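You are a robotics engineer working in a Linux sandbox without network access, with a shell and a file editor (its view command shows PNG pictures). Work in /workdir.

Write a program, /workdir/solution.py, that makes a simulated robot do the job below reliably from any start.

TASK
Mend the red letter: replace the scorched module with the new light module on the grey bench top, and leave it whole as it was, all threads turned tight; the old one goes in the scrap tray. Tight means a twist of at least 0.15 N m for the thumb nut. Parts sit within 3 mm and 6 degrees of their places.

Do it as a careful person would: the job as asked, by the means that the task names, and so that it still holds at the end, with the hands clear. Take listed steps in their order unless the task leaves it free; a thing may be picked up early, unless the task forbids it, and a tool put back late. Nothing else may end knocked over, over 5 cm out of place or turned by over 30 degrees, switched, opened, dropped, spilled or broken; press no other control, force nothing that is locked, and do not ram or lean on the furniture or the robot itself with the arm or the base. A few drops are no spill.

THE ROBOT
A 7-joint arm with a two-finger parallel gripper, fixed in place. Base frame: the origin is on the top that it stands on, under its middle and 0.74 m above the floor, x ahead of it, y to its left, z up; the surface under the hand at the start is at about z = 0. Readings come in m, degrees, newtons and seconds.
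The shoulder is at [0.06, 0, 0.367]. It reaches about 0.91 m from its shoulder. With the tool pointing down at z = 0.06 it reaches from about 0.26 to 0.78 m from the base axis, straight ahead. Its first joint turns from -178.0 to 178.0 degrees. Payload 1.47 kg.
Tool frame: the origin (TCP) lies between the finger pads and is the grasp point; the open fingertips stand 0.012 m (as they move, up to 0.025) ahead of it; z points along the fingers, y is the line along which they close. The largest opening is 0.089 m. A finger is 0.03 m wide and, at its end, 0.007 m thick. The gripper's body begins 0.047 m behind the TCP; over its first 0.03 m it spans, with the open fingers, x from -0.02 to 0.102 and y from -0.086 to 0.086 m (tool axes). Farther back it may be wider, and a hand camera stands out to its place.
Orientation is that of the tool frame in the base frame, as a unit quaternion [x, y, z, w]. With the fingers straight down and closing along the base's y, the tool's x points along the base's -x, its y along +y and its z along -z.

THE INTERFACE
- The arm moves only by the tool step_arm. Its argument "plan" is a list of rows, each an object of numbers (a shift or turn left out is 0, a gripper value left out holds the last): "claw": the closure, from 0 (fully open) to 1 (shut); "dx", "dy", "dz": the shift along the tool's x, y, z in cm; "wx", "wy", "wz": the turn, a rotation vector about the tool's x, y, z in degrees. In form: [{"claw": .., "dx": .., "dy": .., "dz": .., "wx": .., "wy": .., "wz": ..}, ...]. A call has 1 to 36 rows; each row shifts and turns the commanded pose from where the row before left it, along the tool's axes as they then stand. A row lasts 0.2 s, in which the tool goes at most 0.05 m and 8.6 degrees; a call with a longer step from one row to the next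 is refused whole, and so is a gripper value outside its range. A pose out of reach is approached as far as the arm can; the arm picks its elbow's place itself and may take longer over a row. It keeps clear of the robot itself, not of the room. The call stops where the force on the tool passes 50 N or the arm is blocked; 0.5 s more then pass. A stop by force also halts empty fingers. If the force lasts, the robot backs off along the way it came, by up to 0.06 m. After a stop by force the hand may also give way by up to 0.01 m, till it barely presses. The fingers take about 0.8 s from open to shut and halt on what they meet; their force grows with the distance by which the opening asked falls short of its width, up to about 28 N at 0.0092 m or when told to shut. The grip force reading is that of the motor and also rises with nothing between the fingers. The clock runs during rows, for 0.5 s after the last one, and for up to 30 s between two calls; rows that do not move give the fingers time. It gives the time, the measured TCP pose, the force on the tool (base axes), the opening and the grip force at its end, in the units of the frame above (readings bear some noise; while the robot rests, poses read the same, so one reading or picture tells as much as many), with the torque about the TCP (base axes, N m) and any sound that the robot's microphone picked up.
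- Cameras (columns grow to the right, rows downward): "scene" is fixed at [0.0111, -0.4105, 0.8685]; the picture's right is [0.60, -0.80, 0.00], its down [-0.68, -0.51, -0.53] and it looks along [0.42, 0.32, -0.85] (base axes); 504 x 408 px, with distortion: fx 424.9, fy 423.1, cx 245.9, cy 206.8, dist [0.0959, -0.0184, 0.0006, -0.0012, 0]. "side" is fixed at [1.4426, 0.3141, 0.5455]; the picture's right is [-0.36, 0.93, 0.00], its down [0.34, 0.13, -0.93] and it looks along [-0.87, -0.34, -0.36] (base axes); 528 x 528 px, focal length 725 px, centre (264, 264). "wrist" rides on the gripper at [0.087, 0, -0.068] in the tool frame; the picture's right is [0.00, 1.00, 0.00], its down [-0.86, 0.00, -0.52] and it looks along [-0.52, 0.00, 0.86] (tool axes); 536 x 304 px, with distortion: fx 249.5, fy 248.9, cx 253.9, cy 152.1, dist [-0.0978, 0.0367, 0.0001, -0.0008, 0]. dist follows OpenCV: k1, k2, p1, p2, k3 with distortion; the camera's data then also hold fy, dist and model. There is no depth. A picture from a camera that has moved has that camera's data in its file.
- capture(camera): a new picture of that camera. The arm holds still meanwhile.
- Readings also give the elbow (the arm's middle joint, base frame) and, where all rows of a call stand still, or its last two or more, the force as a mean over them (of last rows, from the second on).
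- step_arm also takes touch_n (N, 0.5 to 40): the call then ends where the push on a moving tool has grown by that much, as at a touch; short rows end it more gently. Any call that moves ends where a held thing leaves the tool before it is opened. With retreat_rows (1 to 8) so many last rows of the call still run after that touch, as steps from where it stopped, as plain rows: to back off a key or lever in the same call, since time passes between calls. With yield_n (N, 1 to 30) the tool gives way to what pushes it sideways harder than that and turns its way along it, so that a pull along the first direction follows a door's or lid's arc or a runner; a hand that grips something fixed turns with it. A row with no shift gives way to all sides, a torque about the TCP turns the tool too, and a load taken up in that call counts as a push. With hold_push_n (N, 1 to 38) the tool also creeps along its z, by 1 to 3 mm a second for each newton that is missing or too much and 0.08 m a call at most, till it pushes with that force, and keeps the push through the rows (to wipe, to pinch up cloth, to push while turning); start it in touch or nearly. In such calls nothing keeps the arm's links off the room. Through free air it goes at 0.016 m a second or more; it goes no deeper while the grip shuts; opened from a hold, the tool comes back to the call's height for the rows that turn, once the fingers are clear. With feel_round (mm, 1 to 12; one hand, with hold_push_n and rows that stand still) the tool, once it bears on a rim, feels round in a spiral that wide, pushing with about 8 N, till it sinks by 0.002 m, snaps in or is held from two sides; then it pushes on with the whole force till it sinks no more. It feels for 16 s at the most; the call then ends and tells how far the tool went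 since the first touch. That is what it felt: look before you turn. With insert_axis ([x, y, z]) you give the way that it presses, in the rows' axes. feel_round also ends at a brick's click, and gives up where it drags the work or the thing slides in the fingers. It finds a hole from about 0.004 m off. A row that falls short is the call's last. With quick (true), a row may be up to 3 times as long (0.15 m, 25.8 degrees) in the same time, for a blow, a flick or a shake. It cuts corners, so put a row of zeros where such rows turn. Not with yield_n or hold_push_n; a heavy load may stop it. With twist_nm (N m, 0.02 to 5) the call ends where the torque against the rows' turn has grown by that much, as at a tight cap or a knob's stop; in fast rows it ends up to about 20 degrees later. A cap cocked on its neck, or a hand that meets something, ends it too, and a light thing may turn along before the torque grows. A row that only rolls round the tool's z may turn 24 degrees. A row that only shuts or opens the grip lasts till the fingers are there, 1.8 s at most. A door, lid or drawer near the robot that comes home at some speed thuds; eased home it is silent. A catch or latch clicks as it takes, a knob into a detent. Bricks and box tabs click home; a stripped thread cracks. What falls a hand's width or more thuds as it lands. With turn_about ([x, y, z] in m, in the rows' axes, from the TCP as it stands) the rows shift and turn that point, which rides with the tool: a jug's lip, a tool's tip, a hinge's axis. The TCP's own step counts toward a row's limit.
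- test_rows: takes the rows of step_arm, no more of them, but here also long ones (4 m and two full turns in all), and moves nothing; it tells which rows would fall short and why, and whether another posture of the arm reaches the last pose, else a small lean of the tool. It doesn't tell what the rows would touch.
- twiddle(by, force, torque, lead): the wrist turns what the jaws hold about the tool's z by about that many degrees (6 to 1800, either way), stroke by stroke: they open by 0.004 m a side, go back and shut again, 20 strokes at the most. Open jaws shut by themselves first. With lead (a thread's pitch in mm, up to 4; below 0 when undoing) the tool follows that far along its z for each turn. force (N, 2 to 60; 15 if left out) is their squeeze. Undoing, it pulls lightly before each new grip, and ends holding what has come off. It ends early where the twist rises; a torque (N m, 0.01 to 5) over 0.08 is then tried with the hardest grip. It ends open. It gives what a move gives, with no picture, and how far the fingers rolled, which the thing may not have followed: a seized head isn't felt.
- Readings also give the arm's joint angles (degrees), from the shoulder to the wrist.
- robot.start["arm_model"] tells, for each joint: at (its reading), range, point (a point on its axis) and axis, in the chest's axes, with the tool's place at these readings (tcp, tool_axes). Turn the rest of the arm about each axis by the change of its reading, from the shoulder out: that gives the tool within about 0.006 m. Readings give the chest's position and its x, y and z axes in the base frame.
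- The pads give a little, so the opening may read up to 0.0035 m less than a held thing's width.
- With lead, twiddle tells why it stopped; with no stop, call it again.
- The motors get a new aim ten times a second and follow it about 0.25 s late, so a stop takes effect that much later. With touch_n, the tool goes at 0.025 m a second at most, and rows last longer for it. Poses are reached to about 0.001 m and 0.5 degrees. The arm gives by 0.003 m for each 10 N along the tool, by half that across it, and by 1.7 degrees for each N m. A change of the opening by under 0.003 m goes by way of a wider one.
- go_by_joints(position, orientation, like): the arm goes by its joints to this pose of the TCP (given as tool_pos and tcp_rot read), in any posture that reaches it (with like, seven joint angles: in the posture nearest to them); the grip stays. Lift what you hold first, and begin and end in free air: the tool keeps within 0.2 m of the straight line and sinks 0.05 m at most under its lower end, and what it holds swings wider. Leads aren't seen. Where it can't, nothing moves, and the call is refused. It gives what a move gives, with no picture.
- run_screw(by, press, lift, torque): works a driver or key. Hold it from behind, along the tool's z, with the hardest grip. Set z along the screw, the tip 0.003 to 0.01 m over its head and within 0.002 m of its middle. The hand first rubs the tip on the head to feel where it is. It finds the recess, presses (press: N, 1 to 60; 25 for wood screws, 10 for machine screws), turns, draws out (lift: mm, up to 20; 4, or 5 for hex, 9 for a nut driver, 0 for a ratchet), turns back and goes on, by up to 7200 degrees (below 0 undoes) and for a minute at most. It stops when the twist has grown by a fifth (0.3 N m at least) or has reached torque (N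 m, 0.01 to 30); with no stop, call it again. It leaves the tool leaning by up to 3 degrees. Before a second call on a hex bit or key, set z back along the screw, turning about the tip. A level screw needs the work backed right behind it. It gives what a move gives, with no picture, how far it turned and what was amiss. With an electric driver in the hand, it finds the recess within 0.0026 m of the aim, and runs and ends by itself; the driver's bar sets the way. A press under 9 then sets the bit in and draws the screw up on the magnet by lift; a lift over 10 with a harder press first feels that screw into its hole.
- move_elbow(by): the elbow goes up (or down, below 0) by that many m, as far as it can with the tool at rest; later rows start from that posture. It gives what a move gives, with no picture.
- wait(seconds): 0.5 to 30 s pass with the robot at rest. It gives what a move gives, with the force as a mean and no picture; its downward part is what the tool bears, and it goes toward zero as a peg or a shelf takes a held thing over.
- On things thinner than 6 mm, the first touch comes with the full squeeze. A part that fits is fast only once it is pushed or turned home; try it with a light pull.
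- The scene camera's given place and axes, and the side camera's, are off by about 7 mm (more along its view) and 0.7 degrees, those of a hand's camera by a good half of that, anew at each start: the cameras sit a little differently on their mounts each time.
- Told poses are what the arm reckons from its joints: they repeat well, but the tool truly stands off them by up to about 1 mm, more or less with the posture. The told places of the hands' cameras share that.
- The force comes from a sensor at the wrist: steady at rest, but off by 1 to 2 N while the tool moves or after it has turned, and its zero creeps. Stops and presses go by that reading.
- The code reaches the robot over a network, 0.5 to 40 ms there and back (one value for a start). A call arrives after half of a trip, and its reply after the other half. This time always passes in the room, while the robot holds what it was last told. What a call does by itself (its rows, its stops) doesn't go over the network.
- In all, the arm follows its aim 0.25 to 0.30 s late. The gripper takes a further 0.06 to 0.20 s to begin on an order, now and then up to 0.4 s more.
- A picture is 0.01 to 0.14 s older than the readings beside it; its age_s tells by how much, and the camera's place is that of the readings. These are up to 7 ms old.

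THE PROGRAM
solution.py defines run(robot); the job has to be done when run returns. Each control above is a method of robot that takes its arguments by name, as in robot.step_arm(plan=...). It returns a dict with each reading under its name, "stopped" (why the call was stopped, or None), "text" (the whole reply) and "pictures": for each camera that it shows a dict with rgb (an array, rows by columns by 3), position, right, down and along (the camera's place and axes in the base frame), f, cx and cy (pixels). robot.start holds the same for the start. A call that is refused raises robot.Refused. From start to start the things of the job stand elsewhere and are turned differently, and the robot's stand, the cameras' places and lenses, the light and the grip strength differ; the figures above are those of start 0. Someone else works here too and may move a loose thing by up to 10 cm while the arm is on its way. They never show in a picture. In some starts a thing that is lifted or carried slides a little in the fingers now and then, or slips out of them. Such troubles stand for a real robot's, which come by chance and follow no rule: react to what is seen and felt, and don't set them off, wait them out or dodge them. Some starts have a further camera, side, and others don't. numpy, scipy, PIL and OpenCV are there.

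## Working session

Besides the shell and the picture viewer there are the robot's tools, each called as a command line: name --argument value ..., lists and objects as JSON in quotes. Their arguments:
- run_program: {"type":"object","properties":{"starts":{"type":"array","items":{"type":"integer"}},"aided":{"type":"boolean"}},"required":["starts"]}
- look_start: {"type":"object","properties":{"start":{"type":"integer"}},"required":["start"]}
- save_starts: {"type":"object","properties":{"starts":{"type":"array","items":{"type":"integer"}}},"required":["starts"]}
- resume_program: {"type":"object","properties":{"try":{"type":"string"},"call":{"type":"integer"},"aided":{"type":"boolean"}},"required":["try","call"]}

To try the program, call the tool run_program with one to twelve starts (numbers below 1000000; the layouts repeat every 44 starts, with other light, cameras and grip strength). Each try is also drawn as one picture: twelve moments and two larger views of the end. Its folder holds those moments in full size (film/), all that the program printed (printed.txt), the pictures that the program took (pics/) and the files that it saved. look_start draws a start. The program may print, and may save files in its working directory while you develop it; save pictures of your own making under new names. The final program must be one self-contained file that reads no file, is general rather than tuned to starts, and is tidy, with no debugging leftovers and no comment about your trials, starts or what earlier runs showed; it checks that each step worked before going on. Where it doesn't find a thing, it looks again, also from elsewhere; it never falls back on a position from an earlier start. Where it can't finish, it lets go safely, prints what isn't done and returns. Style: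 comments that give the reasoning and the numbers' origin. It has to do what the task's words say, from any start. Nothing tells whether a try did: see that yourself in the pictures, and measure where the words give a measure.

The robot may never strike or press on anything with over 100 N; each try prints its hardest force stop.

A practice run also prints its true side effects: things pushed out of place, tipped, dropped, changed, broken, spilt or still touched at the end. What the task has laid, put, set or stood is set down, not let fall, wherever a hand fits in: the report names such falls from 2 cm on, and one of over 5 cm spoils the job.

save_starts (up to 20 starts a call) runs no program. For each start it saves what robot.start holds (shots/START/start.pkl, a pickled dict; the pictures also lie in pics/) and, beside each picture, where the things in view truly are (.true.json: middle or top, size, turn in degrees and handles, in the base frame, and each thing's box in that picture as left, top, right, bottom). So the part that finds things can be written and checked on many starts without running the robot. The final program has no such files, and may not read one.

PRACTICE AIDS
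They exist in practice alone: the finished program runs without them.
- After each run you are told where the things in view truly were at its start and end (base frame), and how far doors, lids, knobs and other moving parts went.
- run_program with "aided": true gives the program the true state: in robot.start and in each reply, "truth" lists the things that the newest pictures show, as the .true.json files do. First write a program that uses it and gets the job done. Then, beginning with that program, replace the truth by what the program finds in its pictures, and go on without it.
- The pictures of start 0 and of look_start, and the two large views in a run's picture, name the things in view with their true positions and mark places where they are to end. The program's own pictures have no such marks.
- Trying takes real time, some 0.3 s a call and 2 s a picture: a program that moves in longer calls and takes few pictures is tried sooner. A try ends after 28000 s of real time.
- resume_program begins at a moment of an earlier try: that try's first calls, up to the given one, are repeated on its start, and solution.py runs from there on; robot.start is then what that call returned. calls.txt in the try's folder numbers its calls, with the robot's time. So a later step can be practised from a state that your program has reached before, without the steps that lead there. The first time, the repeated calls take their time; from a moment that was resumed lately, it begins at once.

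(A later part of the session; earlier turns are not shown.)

View /workdir/dev/m.png

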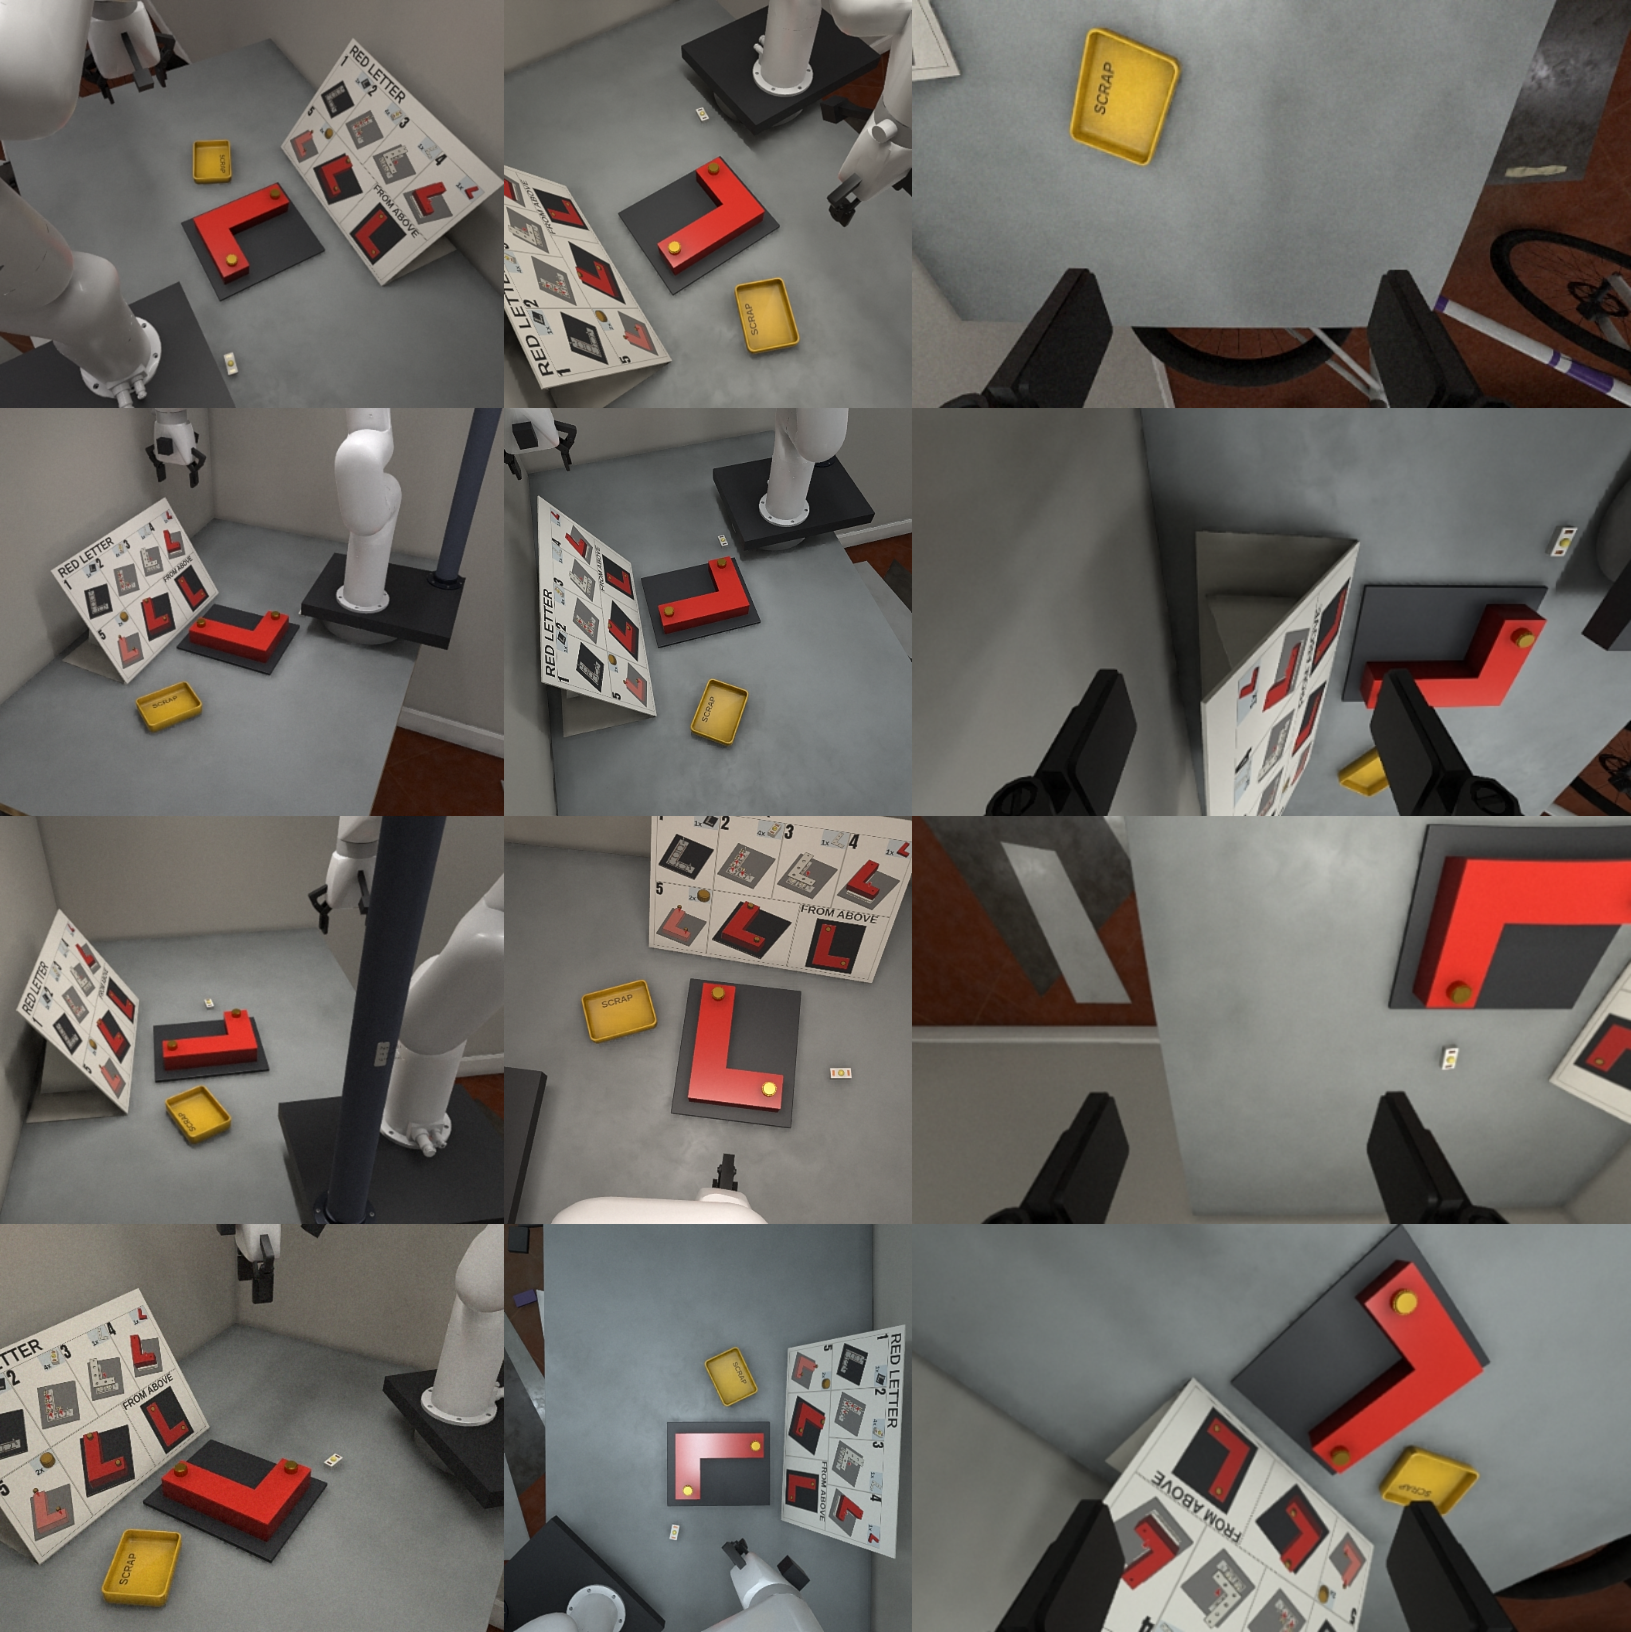

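```bash
cd /workdir; cat > dev/base0.py <<'E'
import numpy as np, cv2, pickle
from scipy.spatial.transform import Rotation as Rot
np.set_printoptions(precision=4, suppress=True, linewidth=200)

def down(yaw):
    """tool down, tool x (camera side) pointing to yaw (deg)"""
    a=np.radians(yaw); x=np.array([np.cos(a),np.sin(a),0.]); z=np.array([0,0,-1.])
    return np.column_stack([x,np.cross(z,x),z])

class Arm:
    def __init__(s,robot):
        s.r=robot; s.n=0; s.take(robot.start)
    def take(s,o,show=False):
        s.o=o; s.p=np.array(o['tool_pos']); s.R=Rot.from_quat(o['tcp_rot']).as_matrix()
        if show: print(o['text'])
        return o
    def brief(s,tag=''):
        o=s.o
        print(tag,'t',o['clock'],'p',s.p,'yaw %.1f'%np.degrees(np.arctan2(s.R[1,0],s.R[0,0])),'z',s.R[:,2],'F',o['ft_force'],'T',o['wrist_torque'],'gap',o['finger_gap'],o['finger_force'],'q',o['joint angles'],'stop',o['stopped'])
    def rows(s,p,R=None,step=0.04,turn=8.0,claw=None):
        R=s.R if R is None else R
        p=np.array(p,float); rv=Rot.from_matrix(s.R.T@R).as_rotvec()
        n=int(max(1,np.ceil(np.linalg.norm(p-s.p)/step),np.ceil(np.degrees(np.linalg.norm(rv))/turn)))
        out=[]
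        for i in range(n):
            Ri=s.R@Rot.from_rotvec(rv*i/n).as_matrix()
            d=Ri.T@(p-s.p)/n*100; w=np.degrees(rv)/n
            row=dict(dx=d[0],dy=d[1],dz=d[2],wx=w[0],wy=w[1],wz=w[2])
            if claw is not None: row['claw']=claw
            out.append({k:float(v) for k,v in row.items()})
        return out
    def move(s,p,R=None,step=0.04,turn=8.0,claw=None,show=False,**kw):
        rows=s.rows(p,R,step,turn,claw)
        for i in range(0,len(rows),36):
            o=s.take(s.r.step_arm(plan=rows[i:i+36],**kw),show)
            if o['stopped']: break
        s.brief('move '+str(np.array(p)))
        return o
    def grip(s,c,show=False):
        o=s.take(s.r.step_arm(plan=[dict(claw=float(c))]),show); s.brief('grip %.2f'%c); return o
    def shot(s,name,cam='wrist'):
        o=s.r.capture(camera=cam); pic=o['pictures'][cam]
        d=dict(pic); d['truth']=o.get('truth'); d['tool_p']=s.p; d['tool_R']=s.R; d['gap']=s.o['finger_gap']
        pickle.dump(d,open('s_%s.pkl'%name,'wb'))
        return o
E
cat > dev/t1.py <<'E'
def run(robot):
    a=Arm(robot)
    print(robot.start.get('truth'))
    o=a.move([0.40,-0.15,0.30],down(90),show=True)
    print(o.keys(), list(o['pictures']))
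    R=Rot.from_rotvec([-np.radians(31),0,0]).as_matrix()@down(90)
    al=R@np.array([-0.516,0,0.857]); print(al)
    k=0
    for v in (0.19,0.07):
        for x in (0.48,0.36,0.25):
            P=np.array([x,-0.33-v*0.47,v*0.883])
            d=0.17 if v>0.1 else 0.22
            tcp=P-al*d-R@np.array([0.087,0,-0.068])
            a.move(tcp,R)
            o=a.shot('leaf%d'%k); k+=1
    print(o['text'],o.keys())
    a.move([0.4,-0.1,0.25],down(180))
    for c in (0.2,0.4,0.5,0.6,0.7,0.8,0.9,1.0,0):
        a.grip(c); a.shot('claw%.1f'%c)
    for yaw in (0,90,180,270):
        for p in ([0.039,-0.155,0.012],[-0.012,-0.158,0.012],[0.002,-0.204,0.012]):
            rv=np.degrees(Rot.from_matrix(a.R.T@down(yaw)).as_rotvec())
            d=a.R.T@(np.array(p)+[0,-0.1,0.2]-a.p)*100
            d2=down(yaw).T@np.array([0,10,-15.])
            o=robot.test_rows(plan=[dict(dx=d[0],dy=d[1],dz=d[2],wx=rv[0],wy=rv[1],wz=rv[2]),dict(dx=d2[0],dy=d2[1],dz=d2[2]),dict(dz=5.)])
            print(yaw,p,{k:v for k,v in o.items()})
E
cat dev/base0.py dev/t1.py > solution.py
```

```text
(no output)
```

run_program --starts '[0]' --aided true

```text
start 0: the program ran to its end; ended at 21 s after 44 calls; force stops 0; side effects: none; picture: runs/004_start0/film.png
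truly, at the start (base frame, m): light module middle [0.039, -0.155, 0.008], turned 50.0 degrees; letter shell middle [0.306, -0.165, 0.03], turned 180.0 degrees; thumb nut middle [0.354, -0.247, 0.057], turned 180.0 degrees; thumb nut middle [0.252, -0.091, 0.057], turned 180.0 degrees; scrap tray top [0.66, -0.089, 0.004], turned -144.0 degrees; letter plaque middle [0.307, -0.165, 0.03], turned 180.0 degrees; scrap tray middle [0.66, -0.089, 0.013], turned -144.0 degrees; leaflet middle [0.363, -0.426, 0.133], turned 180.0 degrees
truly, at the end (base frame, m): light module middle [0.039, -0.155, 0.008], turned 50.0 degrees; letter shell middle [0.306, -0.165, 0.03], turned 180.0 degrees; thumb nut middle [0.354, -0.247, 0.057], turned 180.0 degrees; thumb nut middle [0.252, -0.091, 0.057], turned 180.0 degrees; scrap tray top [0.66, -0.089, 0.004], turned -144.0 degrees; leaflet middle [0.363, -0.426, 0.133], turned 180.0 degrees; letter plaque middle [0.307, -0.165, 0.03], turned 180.0 degrees
ot's body; short by 0.291 m and 180.0 degrees; no clear posture reaches the last pose from here; it does with the tool turned by [15.0, 0.0, 0.0] degrees about the base axes)", 'truth': [{'name': 'light module', 'centre': [0.039, -0.155, 0.008], 'size': [0.036, 0.018, 0.016], 'yaw': 50.0, 'tilt': 0, 'foot_top_z': [0.0, 0.017]}, {'name': 'letter shell', 'centre': [0.306, -0.165, 0.03], 'size': [0.152, 0.204, 0.04], 'yaw': 180.0, 'tilt': 0, 'foot_top_z': [0.01, 0.05]}, {'name': 'thumb nut', 'centre': [0.354, -0.247, 0.057], 'size': [0.023, 0.023, 0.014], 'yaw': 180.0, 'tilt': 0, 'foot_top_z': [0.05, 0.064]}, {'name': 'thumb nut', 'centre': [0.252, -0.091, 0.057], 'size': [0.023, 0.023, 0.014], 'yaw': 180.0, 'tilt': 0, 'foot_top_z': [0.05, 0.064]}, {'name': 'scrap tray',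 'top': [0.66, -0.089, 0.004], 'size': [0.114, 0.084], 'yaw': -144.0}, {'name': 'leaflet', 'centre': [0.363, -0.426, 0.133], 'size': [0.42, 0.193, 0.265], 'yaw': 180.0, 'tilt': 0, 'foot_top_z': [0.0, 0.265]}, {'name': 'letter plaque', 'centre': [0.307, -0.165, 0.03], 'size': [0.205, 0.25, 0.059], 'yaw': 180.0, 'tilt': 0, 'foot_top_z': [0.0, 0.059]}], 'pictures': {}}
270 [0.002, -0.204, 0.012] {'stopped': None, 'text': "would fall short: row 1, 2, 3 (row 1: the arm would meet the robot's body; short by 0.275 m and 180.0 degrees; another posture of the arm reaches the last pose)", 'would fall short': "row 1, 2, 3 (row 1: the arm would meet the robot's body; short by 0.275 m and 180.0 degrees; another posture of the arm reaches the last pose)", 'truth': [{'name': 'light module', 'centre': [0.039, -0.155, 0.008], 'size': [0.036, 0.018, 0.016], 'yaw': 50.0, 'tilt': 0, 'foot_top_z': [0.0, 0.017]}, {'name': 'letter shell', 'centre': [0.306, -0.165, 0.03], 'size': [0.152, 0.204, 0.04], 'yaw': 180.0, 'tilt': 0, 'foot_top_z': [0.01, 0.05]}, {'name': 'thumb nut', 'centre': [0.354, -0.247, 0.057], 'size': [0.023, 0.023, 0.014], 'yaw': 180.0, 'tilt': 0, 'foot_top_z': [0.05, 0.064]}, {'name': 'thumb nut', 'centre': [0.252, -0.091, 0.057], 'size': [0.023, 0.023, 0.014], 'yaw': 180.0, 'tilt': 0, 'foot_top_z': [0.05, 0.064]}, {'name': 'scrap tray', 'top': [0.66, -0.089, 0.004], 'size': [0.114, 0.084], 'yaw': -144.0}, {'name': 'leaflet', 'centre': [0.363, -0.426, 0.133], 'size': [0.42, 0.193, 0.265], 'yaw': 180.0, 'tilt': 0, 'foot_top_z': [0.0, 0.265]}, {'name': 'letter plaque', 'centre': [0.307, -0.165, 0.03], 'size': [0.205, 0.25, 0.059], 'yaw': 180.0, 'tilt': 0, 'foot_top_z': [0.0, 0.059]}], 'pictures': {}}
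```

```bash
cd /workdir; ls runs runs/004_start0 runs/004_start0/pics; cut -c1-330 runs/004_start0/printed.txt | tail -n +2; head -5 runs/004_start0/calls.txt | cut -c1-200
cat > dev/view.py <<'E'
import pickle,sys,numpy as np,cv2,glob
# view.py out cols scale files...
out,cols,sc=sys.argv[1],int(sys.argv[2]),float(sys.argv[3])
ims=[]
for f in sys.argv[4:]:
    im=pickle.load(open(f,'rb'))['rgb'][...,::-1] if f.endswith('pkl') else cv2.imread(f)
    im=cv2.resize(np.ascontiguousarray(im),None,fx=sc,fy=sc,interpolation=cv2.INTER_CUBIC if sc>1 else cv2.INTER_AREA)
    cv2.putText(im,'/'.join(f.split('/')[-2:])[:-4],(3,12),0,0.42,(0,255,0),1)
    ims.append(im)
h=max(i.shape[0] for i in ims); w=max(i.shape[1] for i in ims)
ims=[cv2.copyMakeBorder(i,0,h-i.shape[0],0,w-i.shape[1],0) for i in ims]
while len(ims)%cols: ims.append(ims[0]*0)
cv2.imwrite(out,np.vstack([np.hstack(ims[k:k+cols]) for k in range(0,len(ims),cols)]))
E
python3 dev/view.py dev/m.png 2 1.8 runs/004_start0/s_leaf*.pkl
```

```text
runs:
004_start0

runs/004_start0:
calls.txt
film
film.png
pics
printed.txt
s_claw0.0.pkl
s_claw0.2.pkl
s_claw0.4.pkl
s_claw0.5.pkl
s_claw0.6.pkl
s_claw0.7.pkl
s_claw0.8.pkl
s_claw0.9.pkl
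s_claw1.0.pkl
s_leaf0.pkl
s_leaf1.pkl
s_leaf2.pkl
s_leaf3.pkl
s_leaf4.pkl
s_leaf5.pkl
solution.py

runs/004_start0/pics:
000_scene.json
000_scene.png
000_side.json
000_side.png
000_wrist.json
000_wrist.png
003_wrist.json
003_wrist.png
006_wrist.json
006_wrist.png
008_wrist.json
008_wrist.png
010_wrist.json
010_wrist.png
012_wrist.json
012_wrist.png
014_wrist.json
014_wrist.png
018_wrist.json
018_wrist.png
020_wrist.json
020_wrist.png
022_wrist.json
022_wrist.png
024_wrist.json
024_wrist.png
027_wrist.json
027_wrist.png
029_wrist.json
029_wrist.png
031_wrist.json
031_wrist.png
033_wrist.json
033_wrist.png
035_wrist.json
035_wrist.png
clock: 3.0
tool_pos: [0.4033, -0.1448, 0.2984]
tcp_rot: [0.654, 0.757, 0.0, -0.001]
ft_force: [0.2, 0.4, -0.4]
wrist_torque: [-0.07, 0.02, -0.01]
finger_gap: 0.0887
finger_force: 0.0
joint angles: [-144.0, -115.6, 44.3, 129.7, 82.6, 140.7, 175.3]
elbow: [0.3079, 0.135, 0.2741]
out of reach, approached as far as the arm can: row 12 (row 12: joint 2, 7 at its end (1 is at the shoulder); short by 0.007 m and 7.0 degrees)
joints allow a turn about the tool's z of: [0.0, -360.0]
chest position: [-0.0001, 0.0, 0.3671]
chest axes: [[1.0, 0.0, 0.0], [0.0, 1.0, 0.0], [0.0, 0.0, 1.0]]
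move [ 0.4  -0.15  0.3 ] t 3.0 p [ 0.4033 -0.1448  0.2984] yaw 98.4 z [-0.0015  0.0013 -1.    ] F [0.2, 0.4, -0.4] T [-0.07, 0.02, -0.01] gap 0.0887 0.0 q [-144.0, -115.6, 44.3, 129.7, 82.6, 140.7, 175.3] stop None
dict_keys(['stopped', 'text', 'clock', 'tool_pos', 'tcp_rot', 'ft_force', 'wrist_torque', 'finger_gap', 'finger_force', 'joint angles', 'elbow', 'out of reach, approached as far as the arm can', "joints allow a turn about the tool's z of", 'chest position', 'chest axes', 'truth', 'pictures']) []
[-0.     -0.8837 -0.4688]
move [ 0.48   -0.3787  0.234 ] t 3.8 p [ 0.4057 -0.1567  0.2961] yaw 98.3 z [-0.0003 -0.0156 -0.9999] F [-0.2, 0.3, -0.4] T [-0.05, -0.02, 0.0] gap 0.0887 0.1 q [-144.8, -115.6, 45.1, 129.4, 83.7, 139.1, 175.3] stop None
move [ 0.36   -0.3787  0.234 ] t 5.3 p [ 0.3732 -0.306   0.2564] yaw 93.6 z [ 0.0122 -0.3572 -0.9339] F [0.0, 0.4, -0.5] T [-0.09, -0.01, -0.01] gap 0.0887 0.1 q [-141.3, -115.5, 64.3, 136.7, 92.1, 104.7, 175.4] stop None
move [ 0.25   -0.3787  0.234 ] t 6.8 p [ 0.2492 -0.3784  0.2334] yaw 90.0 z [ 0.0058 -0.515  -0.8571] F [-0.2, -0.1, -0.4] T [-0.02, -0.04, 0.0] gap 0.0887 0.0 q [-139.4, -98.6, 80.6, 150.7, 96.8, 73.0, 159.7] stop None
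move [ 0.48   -0.2781  0.1515] t 8.2 p [ 0.3407 -0.3402  0.2009] yaw 91.0 z [ 0.0131 -0.5126 -0.8585] F [0.0, 0.1, -0.4] T [-0.05, -0.01, -0.01] gap 0.0887 0.1 q [-128.2, -77.1, 91.1, 144.7, 85.9, 48.0, 175.7] stop None
move [ 0.36   -0.2781  0.1515] t 8.9 p [ 0.3411 -0.3371  0.1983] yaw 91.4 z [ 0.0159 -0.5137 -0.8578] F [0.0, 0.0, -0.4] T [-0.03, -0.02, -0.01] gap 0.0887 0.1 q [-127.5, -83.7, 90.4, 145.1, 89.4, 53.7, 175.2] stop None
move [ 0.25   -0.2781  0.1515] t 10.1 p [ 0.2723 -0.2926  0.1635] yaw 90.5 z [ 0.0081 -0.5127 -0.8586] F [-0.1, -0.1, -0.3] T [-0.01, -0.03, 0.0] gap 0.0887 0.0 q [-115.1, -83.3, 97.2, 159.8, 98.3, 50.5, 173.0] stop None
taken dict_keys(['stopped', 'text', 'taken', 'truth', 'pictures'])
move [ 0.4  -0.1   0.25] t 10.8 p [ 0.2727 -0.2929  0.1636] yaw 90.6 z [ 0.0067 -0.5138 -0.8579] F [-0.1, -0.1, -0.6] T [-0.04, -0.02, -0.01] gap 0.0887 0.0 q [-115.2, -83.3, 97.2, 159.7, 98.1, 50.5, 173.0] stop None
grip 0.20 t 11.9 p [ 0.2727 -0.2929  0.1635] yaw 90.6 z [ 0.0067 -0.5138 -0.8579] F [-0.2, 0.0, -0.5] T [-0.05, -0.04, 0.01] gap 0.0707 0.0 q [-115.2, -83.3, 97.2, 159.7, 98.1, 50.5, 173.0] stop None
grip 0.40 t 13.1 p [ 0.2727 -0.2929  0.1635] yaw 90.6 z [ 0.0067 -0.5138 -0.8579] F [-0.2, 0.0, -0.3] T [-0.02, -0.03, 0.0] gap 0.0527 0.1 q [-115.2, -83.3, 97.2, 159.7, 98.1, 50.5, 173.0] stop None
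grip 0.50 t 14.2 p [ 0.2727 -0.2929  0.1635] yaw 90.6 z [ 0.0067 -0.5138 -0.8579] F [-0.2, 0.0, -0.1] T [-0.01, -0.04, 0.0] gap 0.0439 0.1 q [-115.2, -83.3, 97.2, 159.7, 98.2, 50.5, 173.0] stop None
grip 0.60 t 15.2 p [ 0.2727 -0.2929  0.1634] yaw 90.4 z [ 0.006  -0.5139 -0.8579] F [-0.2, 0.1, -0.4] T [-0.06, -0.04, 0.0] gap 0.036 0.1 q [-115.2, -83.3, 97.2, 159.7, 98.2, 50.5, 173.0] stop None
grip 0.70 t 16.3 p [ 0.2727 -0.2929  0.1634] yaw 90.4 z [ 0.006  -0.5139 -0.8579] F [-0.1, 0.3, -0.3] T [-0.07, -0.02, 0.0] gap 0.0268 0.0 q [-115.2, -83.3, 97.2, 159.7, 98.2, 50.5, 173.0] stop None
grip 0.80 t 17.3 p [ 0.2727 -0.2929  0.1634] yaw 90.4 z [ 0.006  -0.5139 -0.8579] F [-0.1, 0.2, -0.3] T [-0.06, -0.02, -0.01] gap 0.018 0.1 q [-115.2, -83.3, 97.2, 159.7, 98.2, 50.5, 173.0] stop None
grip 0.90 t 18.2 p [ 0.2727 -0.2929  0.1633] yaw 90.4 z [ 0.006  -0.5139 -0.8579] F [0.0, 0.1, -0.3] T [-0.04, -0.01, -0.02] gap 0.0079 0.1 q [-115.3, -83.3, 97.2, 159.7, 98.2, 50.5, 173.0] stop None
grip 1.00 t 19.1 p [ 0.2727 -0.2929  0.1633] yaw 90.4 z [ 0.006  -0.5139 -0.8579] F [-0.2, 0.4, -0.2] T [-0.06, -0.04, 0.0] gap 0.0 22.1 q [-115.3, -83.3, 97.2, 159.7, 98.2, 50.5, 173.0] stop None
grip 0.00 t 20.7 p [ 0.2727 -0.2929  0.1632] yaw 90.4 z [ 0.006  -0.5139 -0.8579] F [-0.3, 0.2, -0.2] T [-0.05, -0.05, 0.01] gap 0.0887 0.0 q [-115.3, -83.3, 97.3, 159.7, 98.2, 50.5, 173.0] stop None
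0 [0.039, -0.155, 0.012] {'stopped': None, 'text': "would fall short: row 1, 2, 3 (row 1: the arm would meet the robot's body; short by 0.242 m and 95.0 degrees; no clear posture reaches the last pose from here)", 'would fall short': "row 1, 2, 3 (row 1: the arm would meet the robot's body; short by 0.242 m and 95.0 degrees; no 
0 [-0.012, -0.158, 0.012] {'stopped': None, 'text': "would fall short: row 1, 2, 3 (row 1: the arm would meet the robot's body; short by 0.291 m and 95.0 degrees; no clear posture reaches the last pose from here)", 'would fall short': "row 1, 2, 3 (row 1: the arm would meet the robot's body; short by 0.291 m and 95.0 degrees; no
0 [0.002, -0.204, 0.012] {'stopped': None, 'text': "would fall short: row 1, 2, 3 (row 1: the arm would meet the robot's body; short by 0.275 m and 95.0 degrees; no clear posture reaches the last pose from here; it does with the tool turned by [15.0, 0.0, 0.0] degrees about the base axes)", 'would fall short': "row 1, 2, 3 (row 
90 [0.039, -0.155, 0.012] {'stopped': None, 'text': "would fall short: row 1, 2, 3 (row 1: the arm would meet the robot's body; short by 0.242 m and 31.0 degrees; no clear posture reaches the last pose from here; it does with the tool turned by [30.0, 0.0, 0.0] degrees about the base axes)", 'would fall short': "row 1, 2, 3 (row
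90 [-0.012, -0.158, 0.012] {'stopped': None, 'text': "would fall short: row 1, 2, 3 (row 1: the arm would meet the robot's body; short by 0.291 m and 31.0 degrees; no clear posture reaches the last pose from here; it does with the tool turned by [30.0, 0.0, 0.0] degrees about the base axes)", 'would fall short': "row 1, 2, 3 (ro
90 [0.002, -0.204, 0.012] {'stopped': None, 'text': "would fall short: row 1, 2, 3 (row 1: the arm would meet the robot's body; short by 0.275 m and 31.0 degrees; no clear posture reaches the last pose from here; it does with the tool turned by [21.0, 21.0, 0.0] degrees about the base axes)", 'would fall short': "row 1, 2, 3 (ro
180 [0.039, -0.155, 0.012] {'stopped': None, 'text': "would fall short: row 1, 2, 3 (row 1: the arm would meet the robot's body; short by 0.242 m and 94.0 degrees; no clear posture reaches the last pose from here)", 'would fall short': "row 1, 2, 3 (row 1: the arm would meet the robot's body; short by 0.242 m and 94.0 degrees; n
180 [-0.012, -0.158, 0.012] {'stopped': None, 'text': "would fall short: row 1, 2, 3 (row 1: the arm would meet the robot's body; short by 0.291 m and 94.0 degrees; no clear posture reaches the last pose from here)", 'would fall short': "row 1, 2, 3 (row 1: the arm would meet the robot's body; short by 0.291 m and 94.0 degrees; 
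180 [0.002, -0.204, 0.012] {'stopped': None, 'text': "would fall short: row 1, 2, 3 (row 1: the arm would meet the robot's body; short by 0.275 m and 94.0 degrees; no clear posture reaches the last pose from here; it does with the tool turned by [11.0, 11.0, 0.0] degrees about the base axes)", 'would fall short': "row 1, 2, 3 (r
270 [0.039, -0.155, 0.012] {'stopped': None, 'text': "would fall short: row 1, 2, 3 (row 1: the arm would meet the robot's body; short by 0.242 m and 180.0 degrees; no clear posture reaches the last pose from here; it does with the tool turned by [15.0, 0.0, 0.0] degrees about the base axes)", 'would fall short': "row 1, 2, 3 (r
270 [-0.012, -0.158, 0.012] {'stopped': None, 'text': "would fall short: row 1, 2, 3 (row 1: the arm would meet the robot's body; short by 0.291 m and 180.0 degrees; no clear posture reaches the last pose from here; it does with the tool turned by [15.0, 0.0, 0.0] degrees about the base axes)", 'would fall short': "row 1, 2, 3 (
270 [0.002, -0.204, 0.012] {'stopped': None, 'text': "would fall short: row 1, 2, 3 (row 1: the arm would meet the robot's body; short by 0.275 m and 180.0 degrees; another posture of the arm reaches the last pose)", 'would fall short': "row 1, 2, 3 (row 1: the arm would meet the robot's body; short by 0.275 m and 180.0 degrees;
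1 3.0 s step_arm
2 3.8 s step_arm
3 3.8 s capture
4 5.3 s step_arm
5 5.3 s capture
```

View /workdir/dev/m.png

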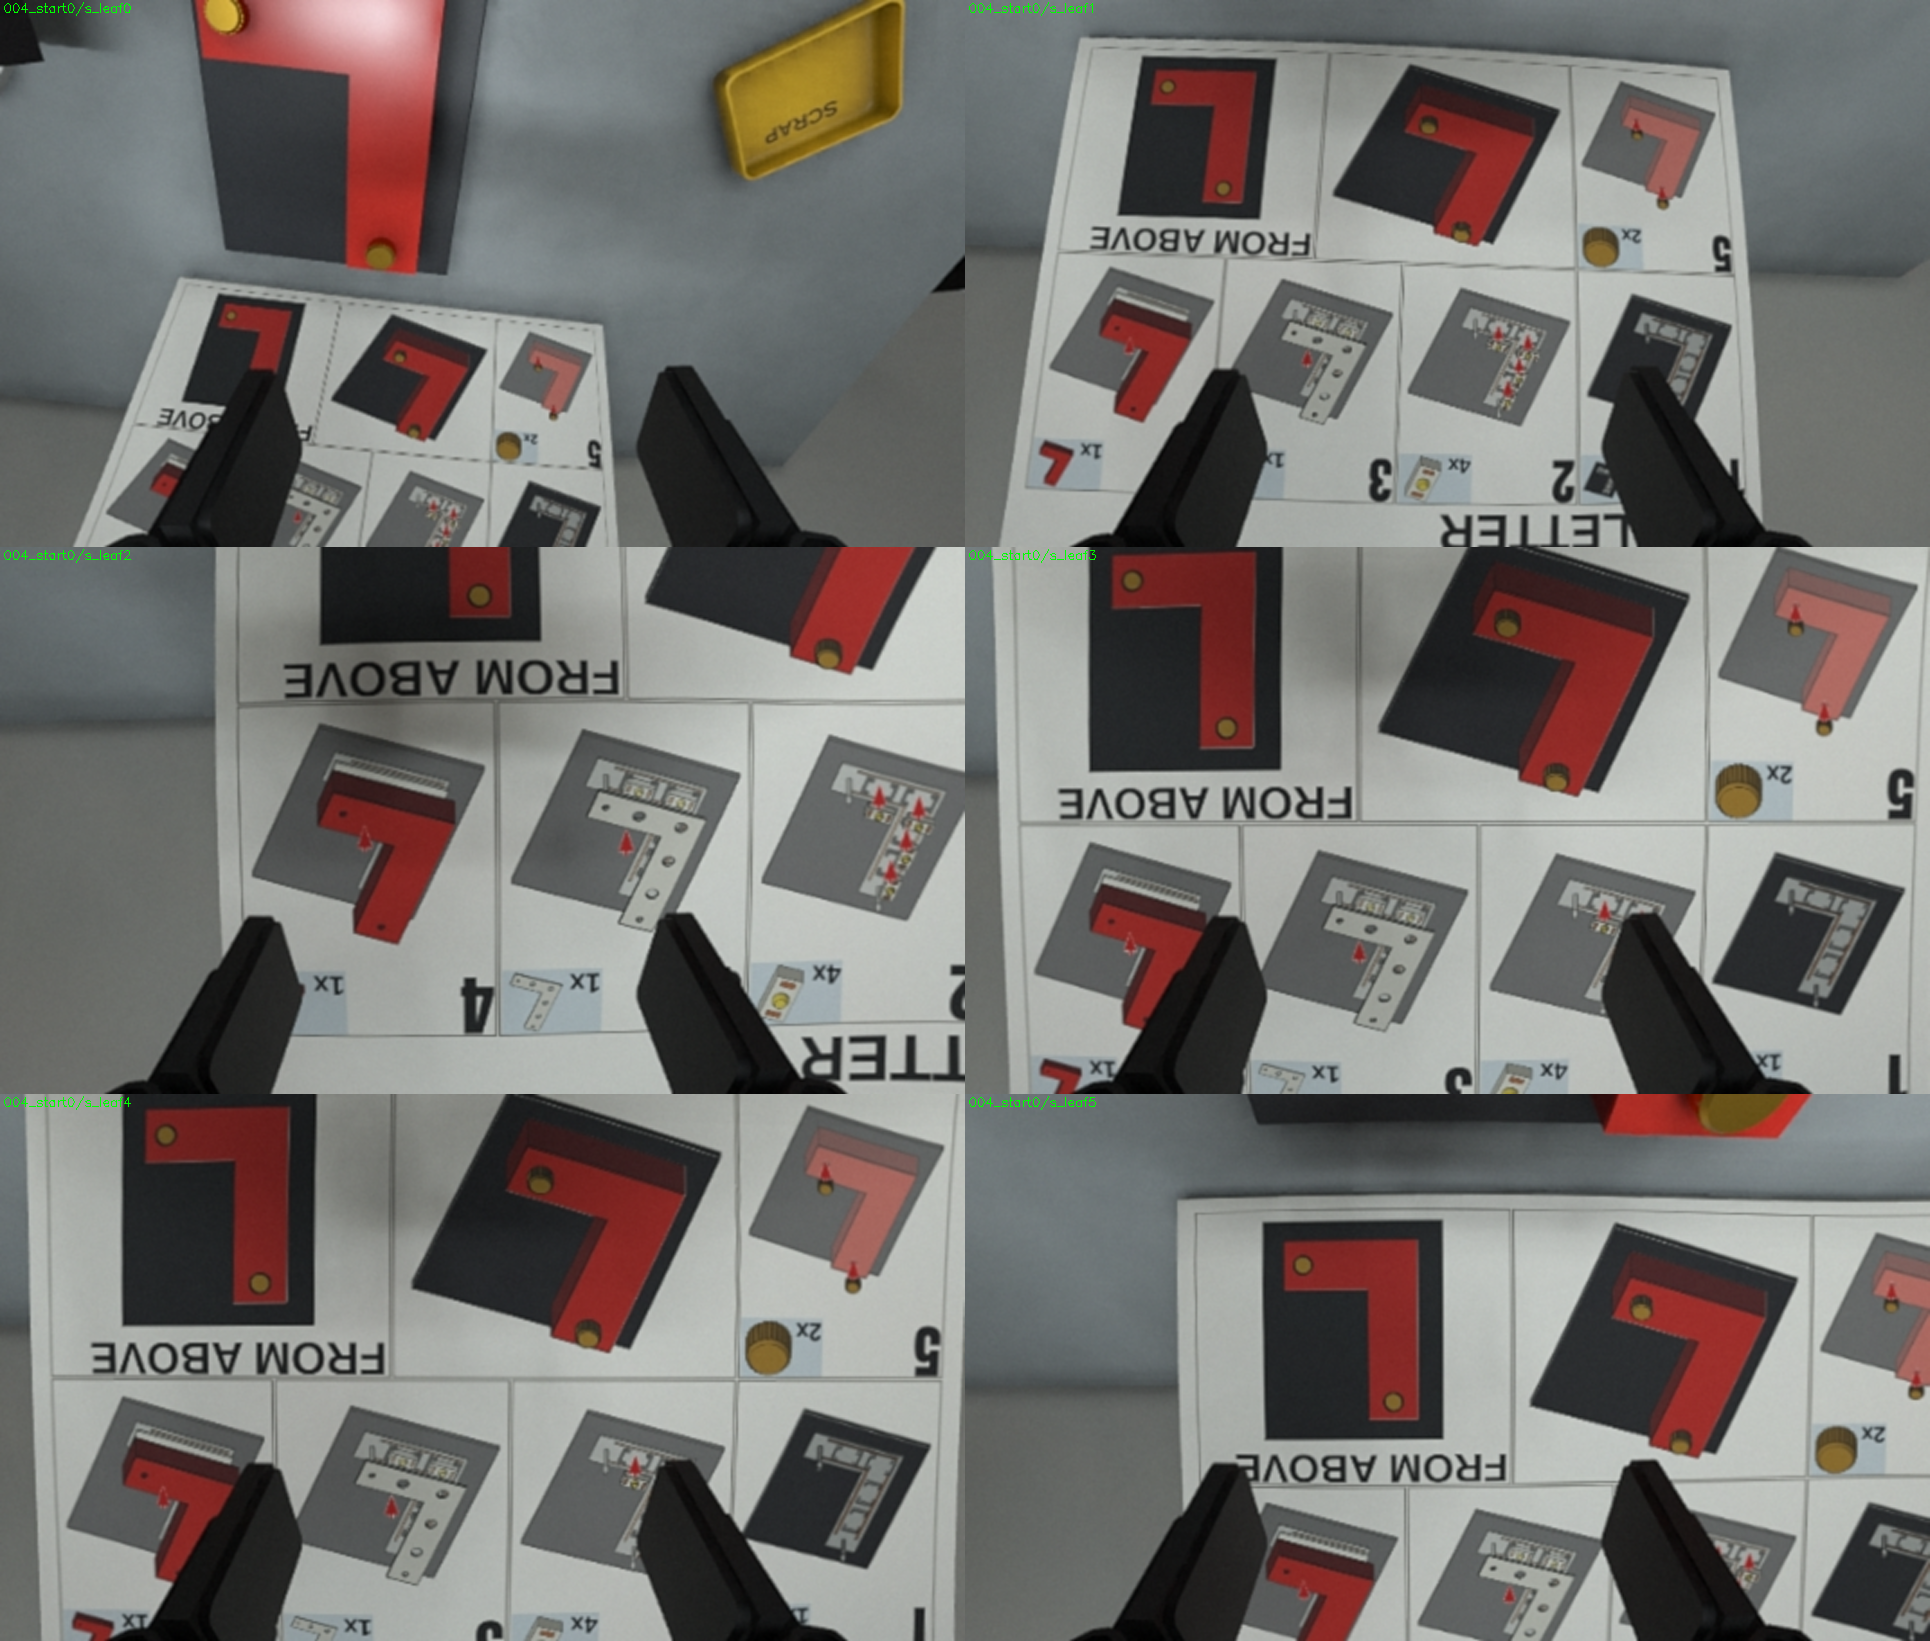

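```bash
cd /workdir; cat > dev/rect.py <<'E'
import pickle,json,glob,sys,numpy as np,cv2
def truth(i):
    th={}
    for f in glob.glob(f'shots/{i}/pics/*.true.json'):
        for t in json.load(open(f))['things']:
            if 'centre' in t: th[t['name']]=t
    return th
def proj(c,P):
    q=(P-c['position'])@np.array([c['right'],c['down'],c['along']]).T
    z=np.maximum(q[...,2],1e-3); x=q[...,0]/z; y=q[...,1]/z
    k1,k2,p1,p2,k3=c.get('dist',np.zeros(5)); r=x*x+y*y; g=1+k1*r+k2*r*r
    u=c['f']*(x*g+2*p1*x*y+p2*(r+2*x*x))+c['cx']; v=c.get('fy',c['f'])*(y*g+p1*(r+2*y*y)+2*p2*x*y)+c['cy']
    u=np.where(r>2.5,-9,u)
    return np.stack([u,v],-1)
if __name__=='__main__':
    ims=[]
    for i,cam,z,fr in [(0,'side',0,1),(19,'side',0,1),(19,'wrist',0,1),(43,'side',0,1),(36,'side',0,1),(34,'scene',0,1),(7,'scene',0,1),(0,'wrist',0,1),(43,'side',0.1,0)]:
        s=pickle.load(open(f'shots/{i}/start.pkl','rb')); t=truth(i)['letter shell']; a=np.radians(t['yaw'])*fr
        X,Y=np.meshgrid(np.arange(-0.7,0.6,0.002),np.arange(0.5,-0.5,-0.002))
        P=np.stack([t['centre'][0]*fr+X*np.cos(a)-Y*np.sin(a),t['centre'][1]*fr+X*np.sin(a)+Y*np.cos(a),X*0+z],-1)
        c=s['pictures'][cam]; uv=proj(c,P).astype(np.float32)
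        im=cv2.remap(c['rgb'],uv[...,0],uv[...,1],1)
        im[::50,::5]=(0,255,0); im[::5,::50]=(0,255,0); im[250]=255; im[:,350]=255
        ims.append(im)
    cv2.imwrite('dev/m.png',np.vstack([np.hstack(ims[k:k+3]) for k in (0,3,6)])[...,::-1])
E
python3 dev/rect.py
```

```text
(no output)
```

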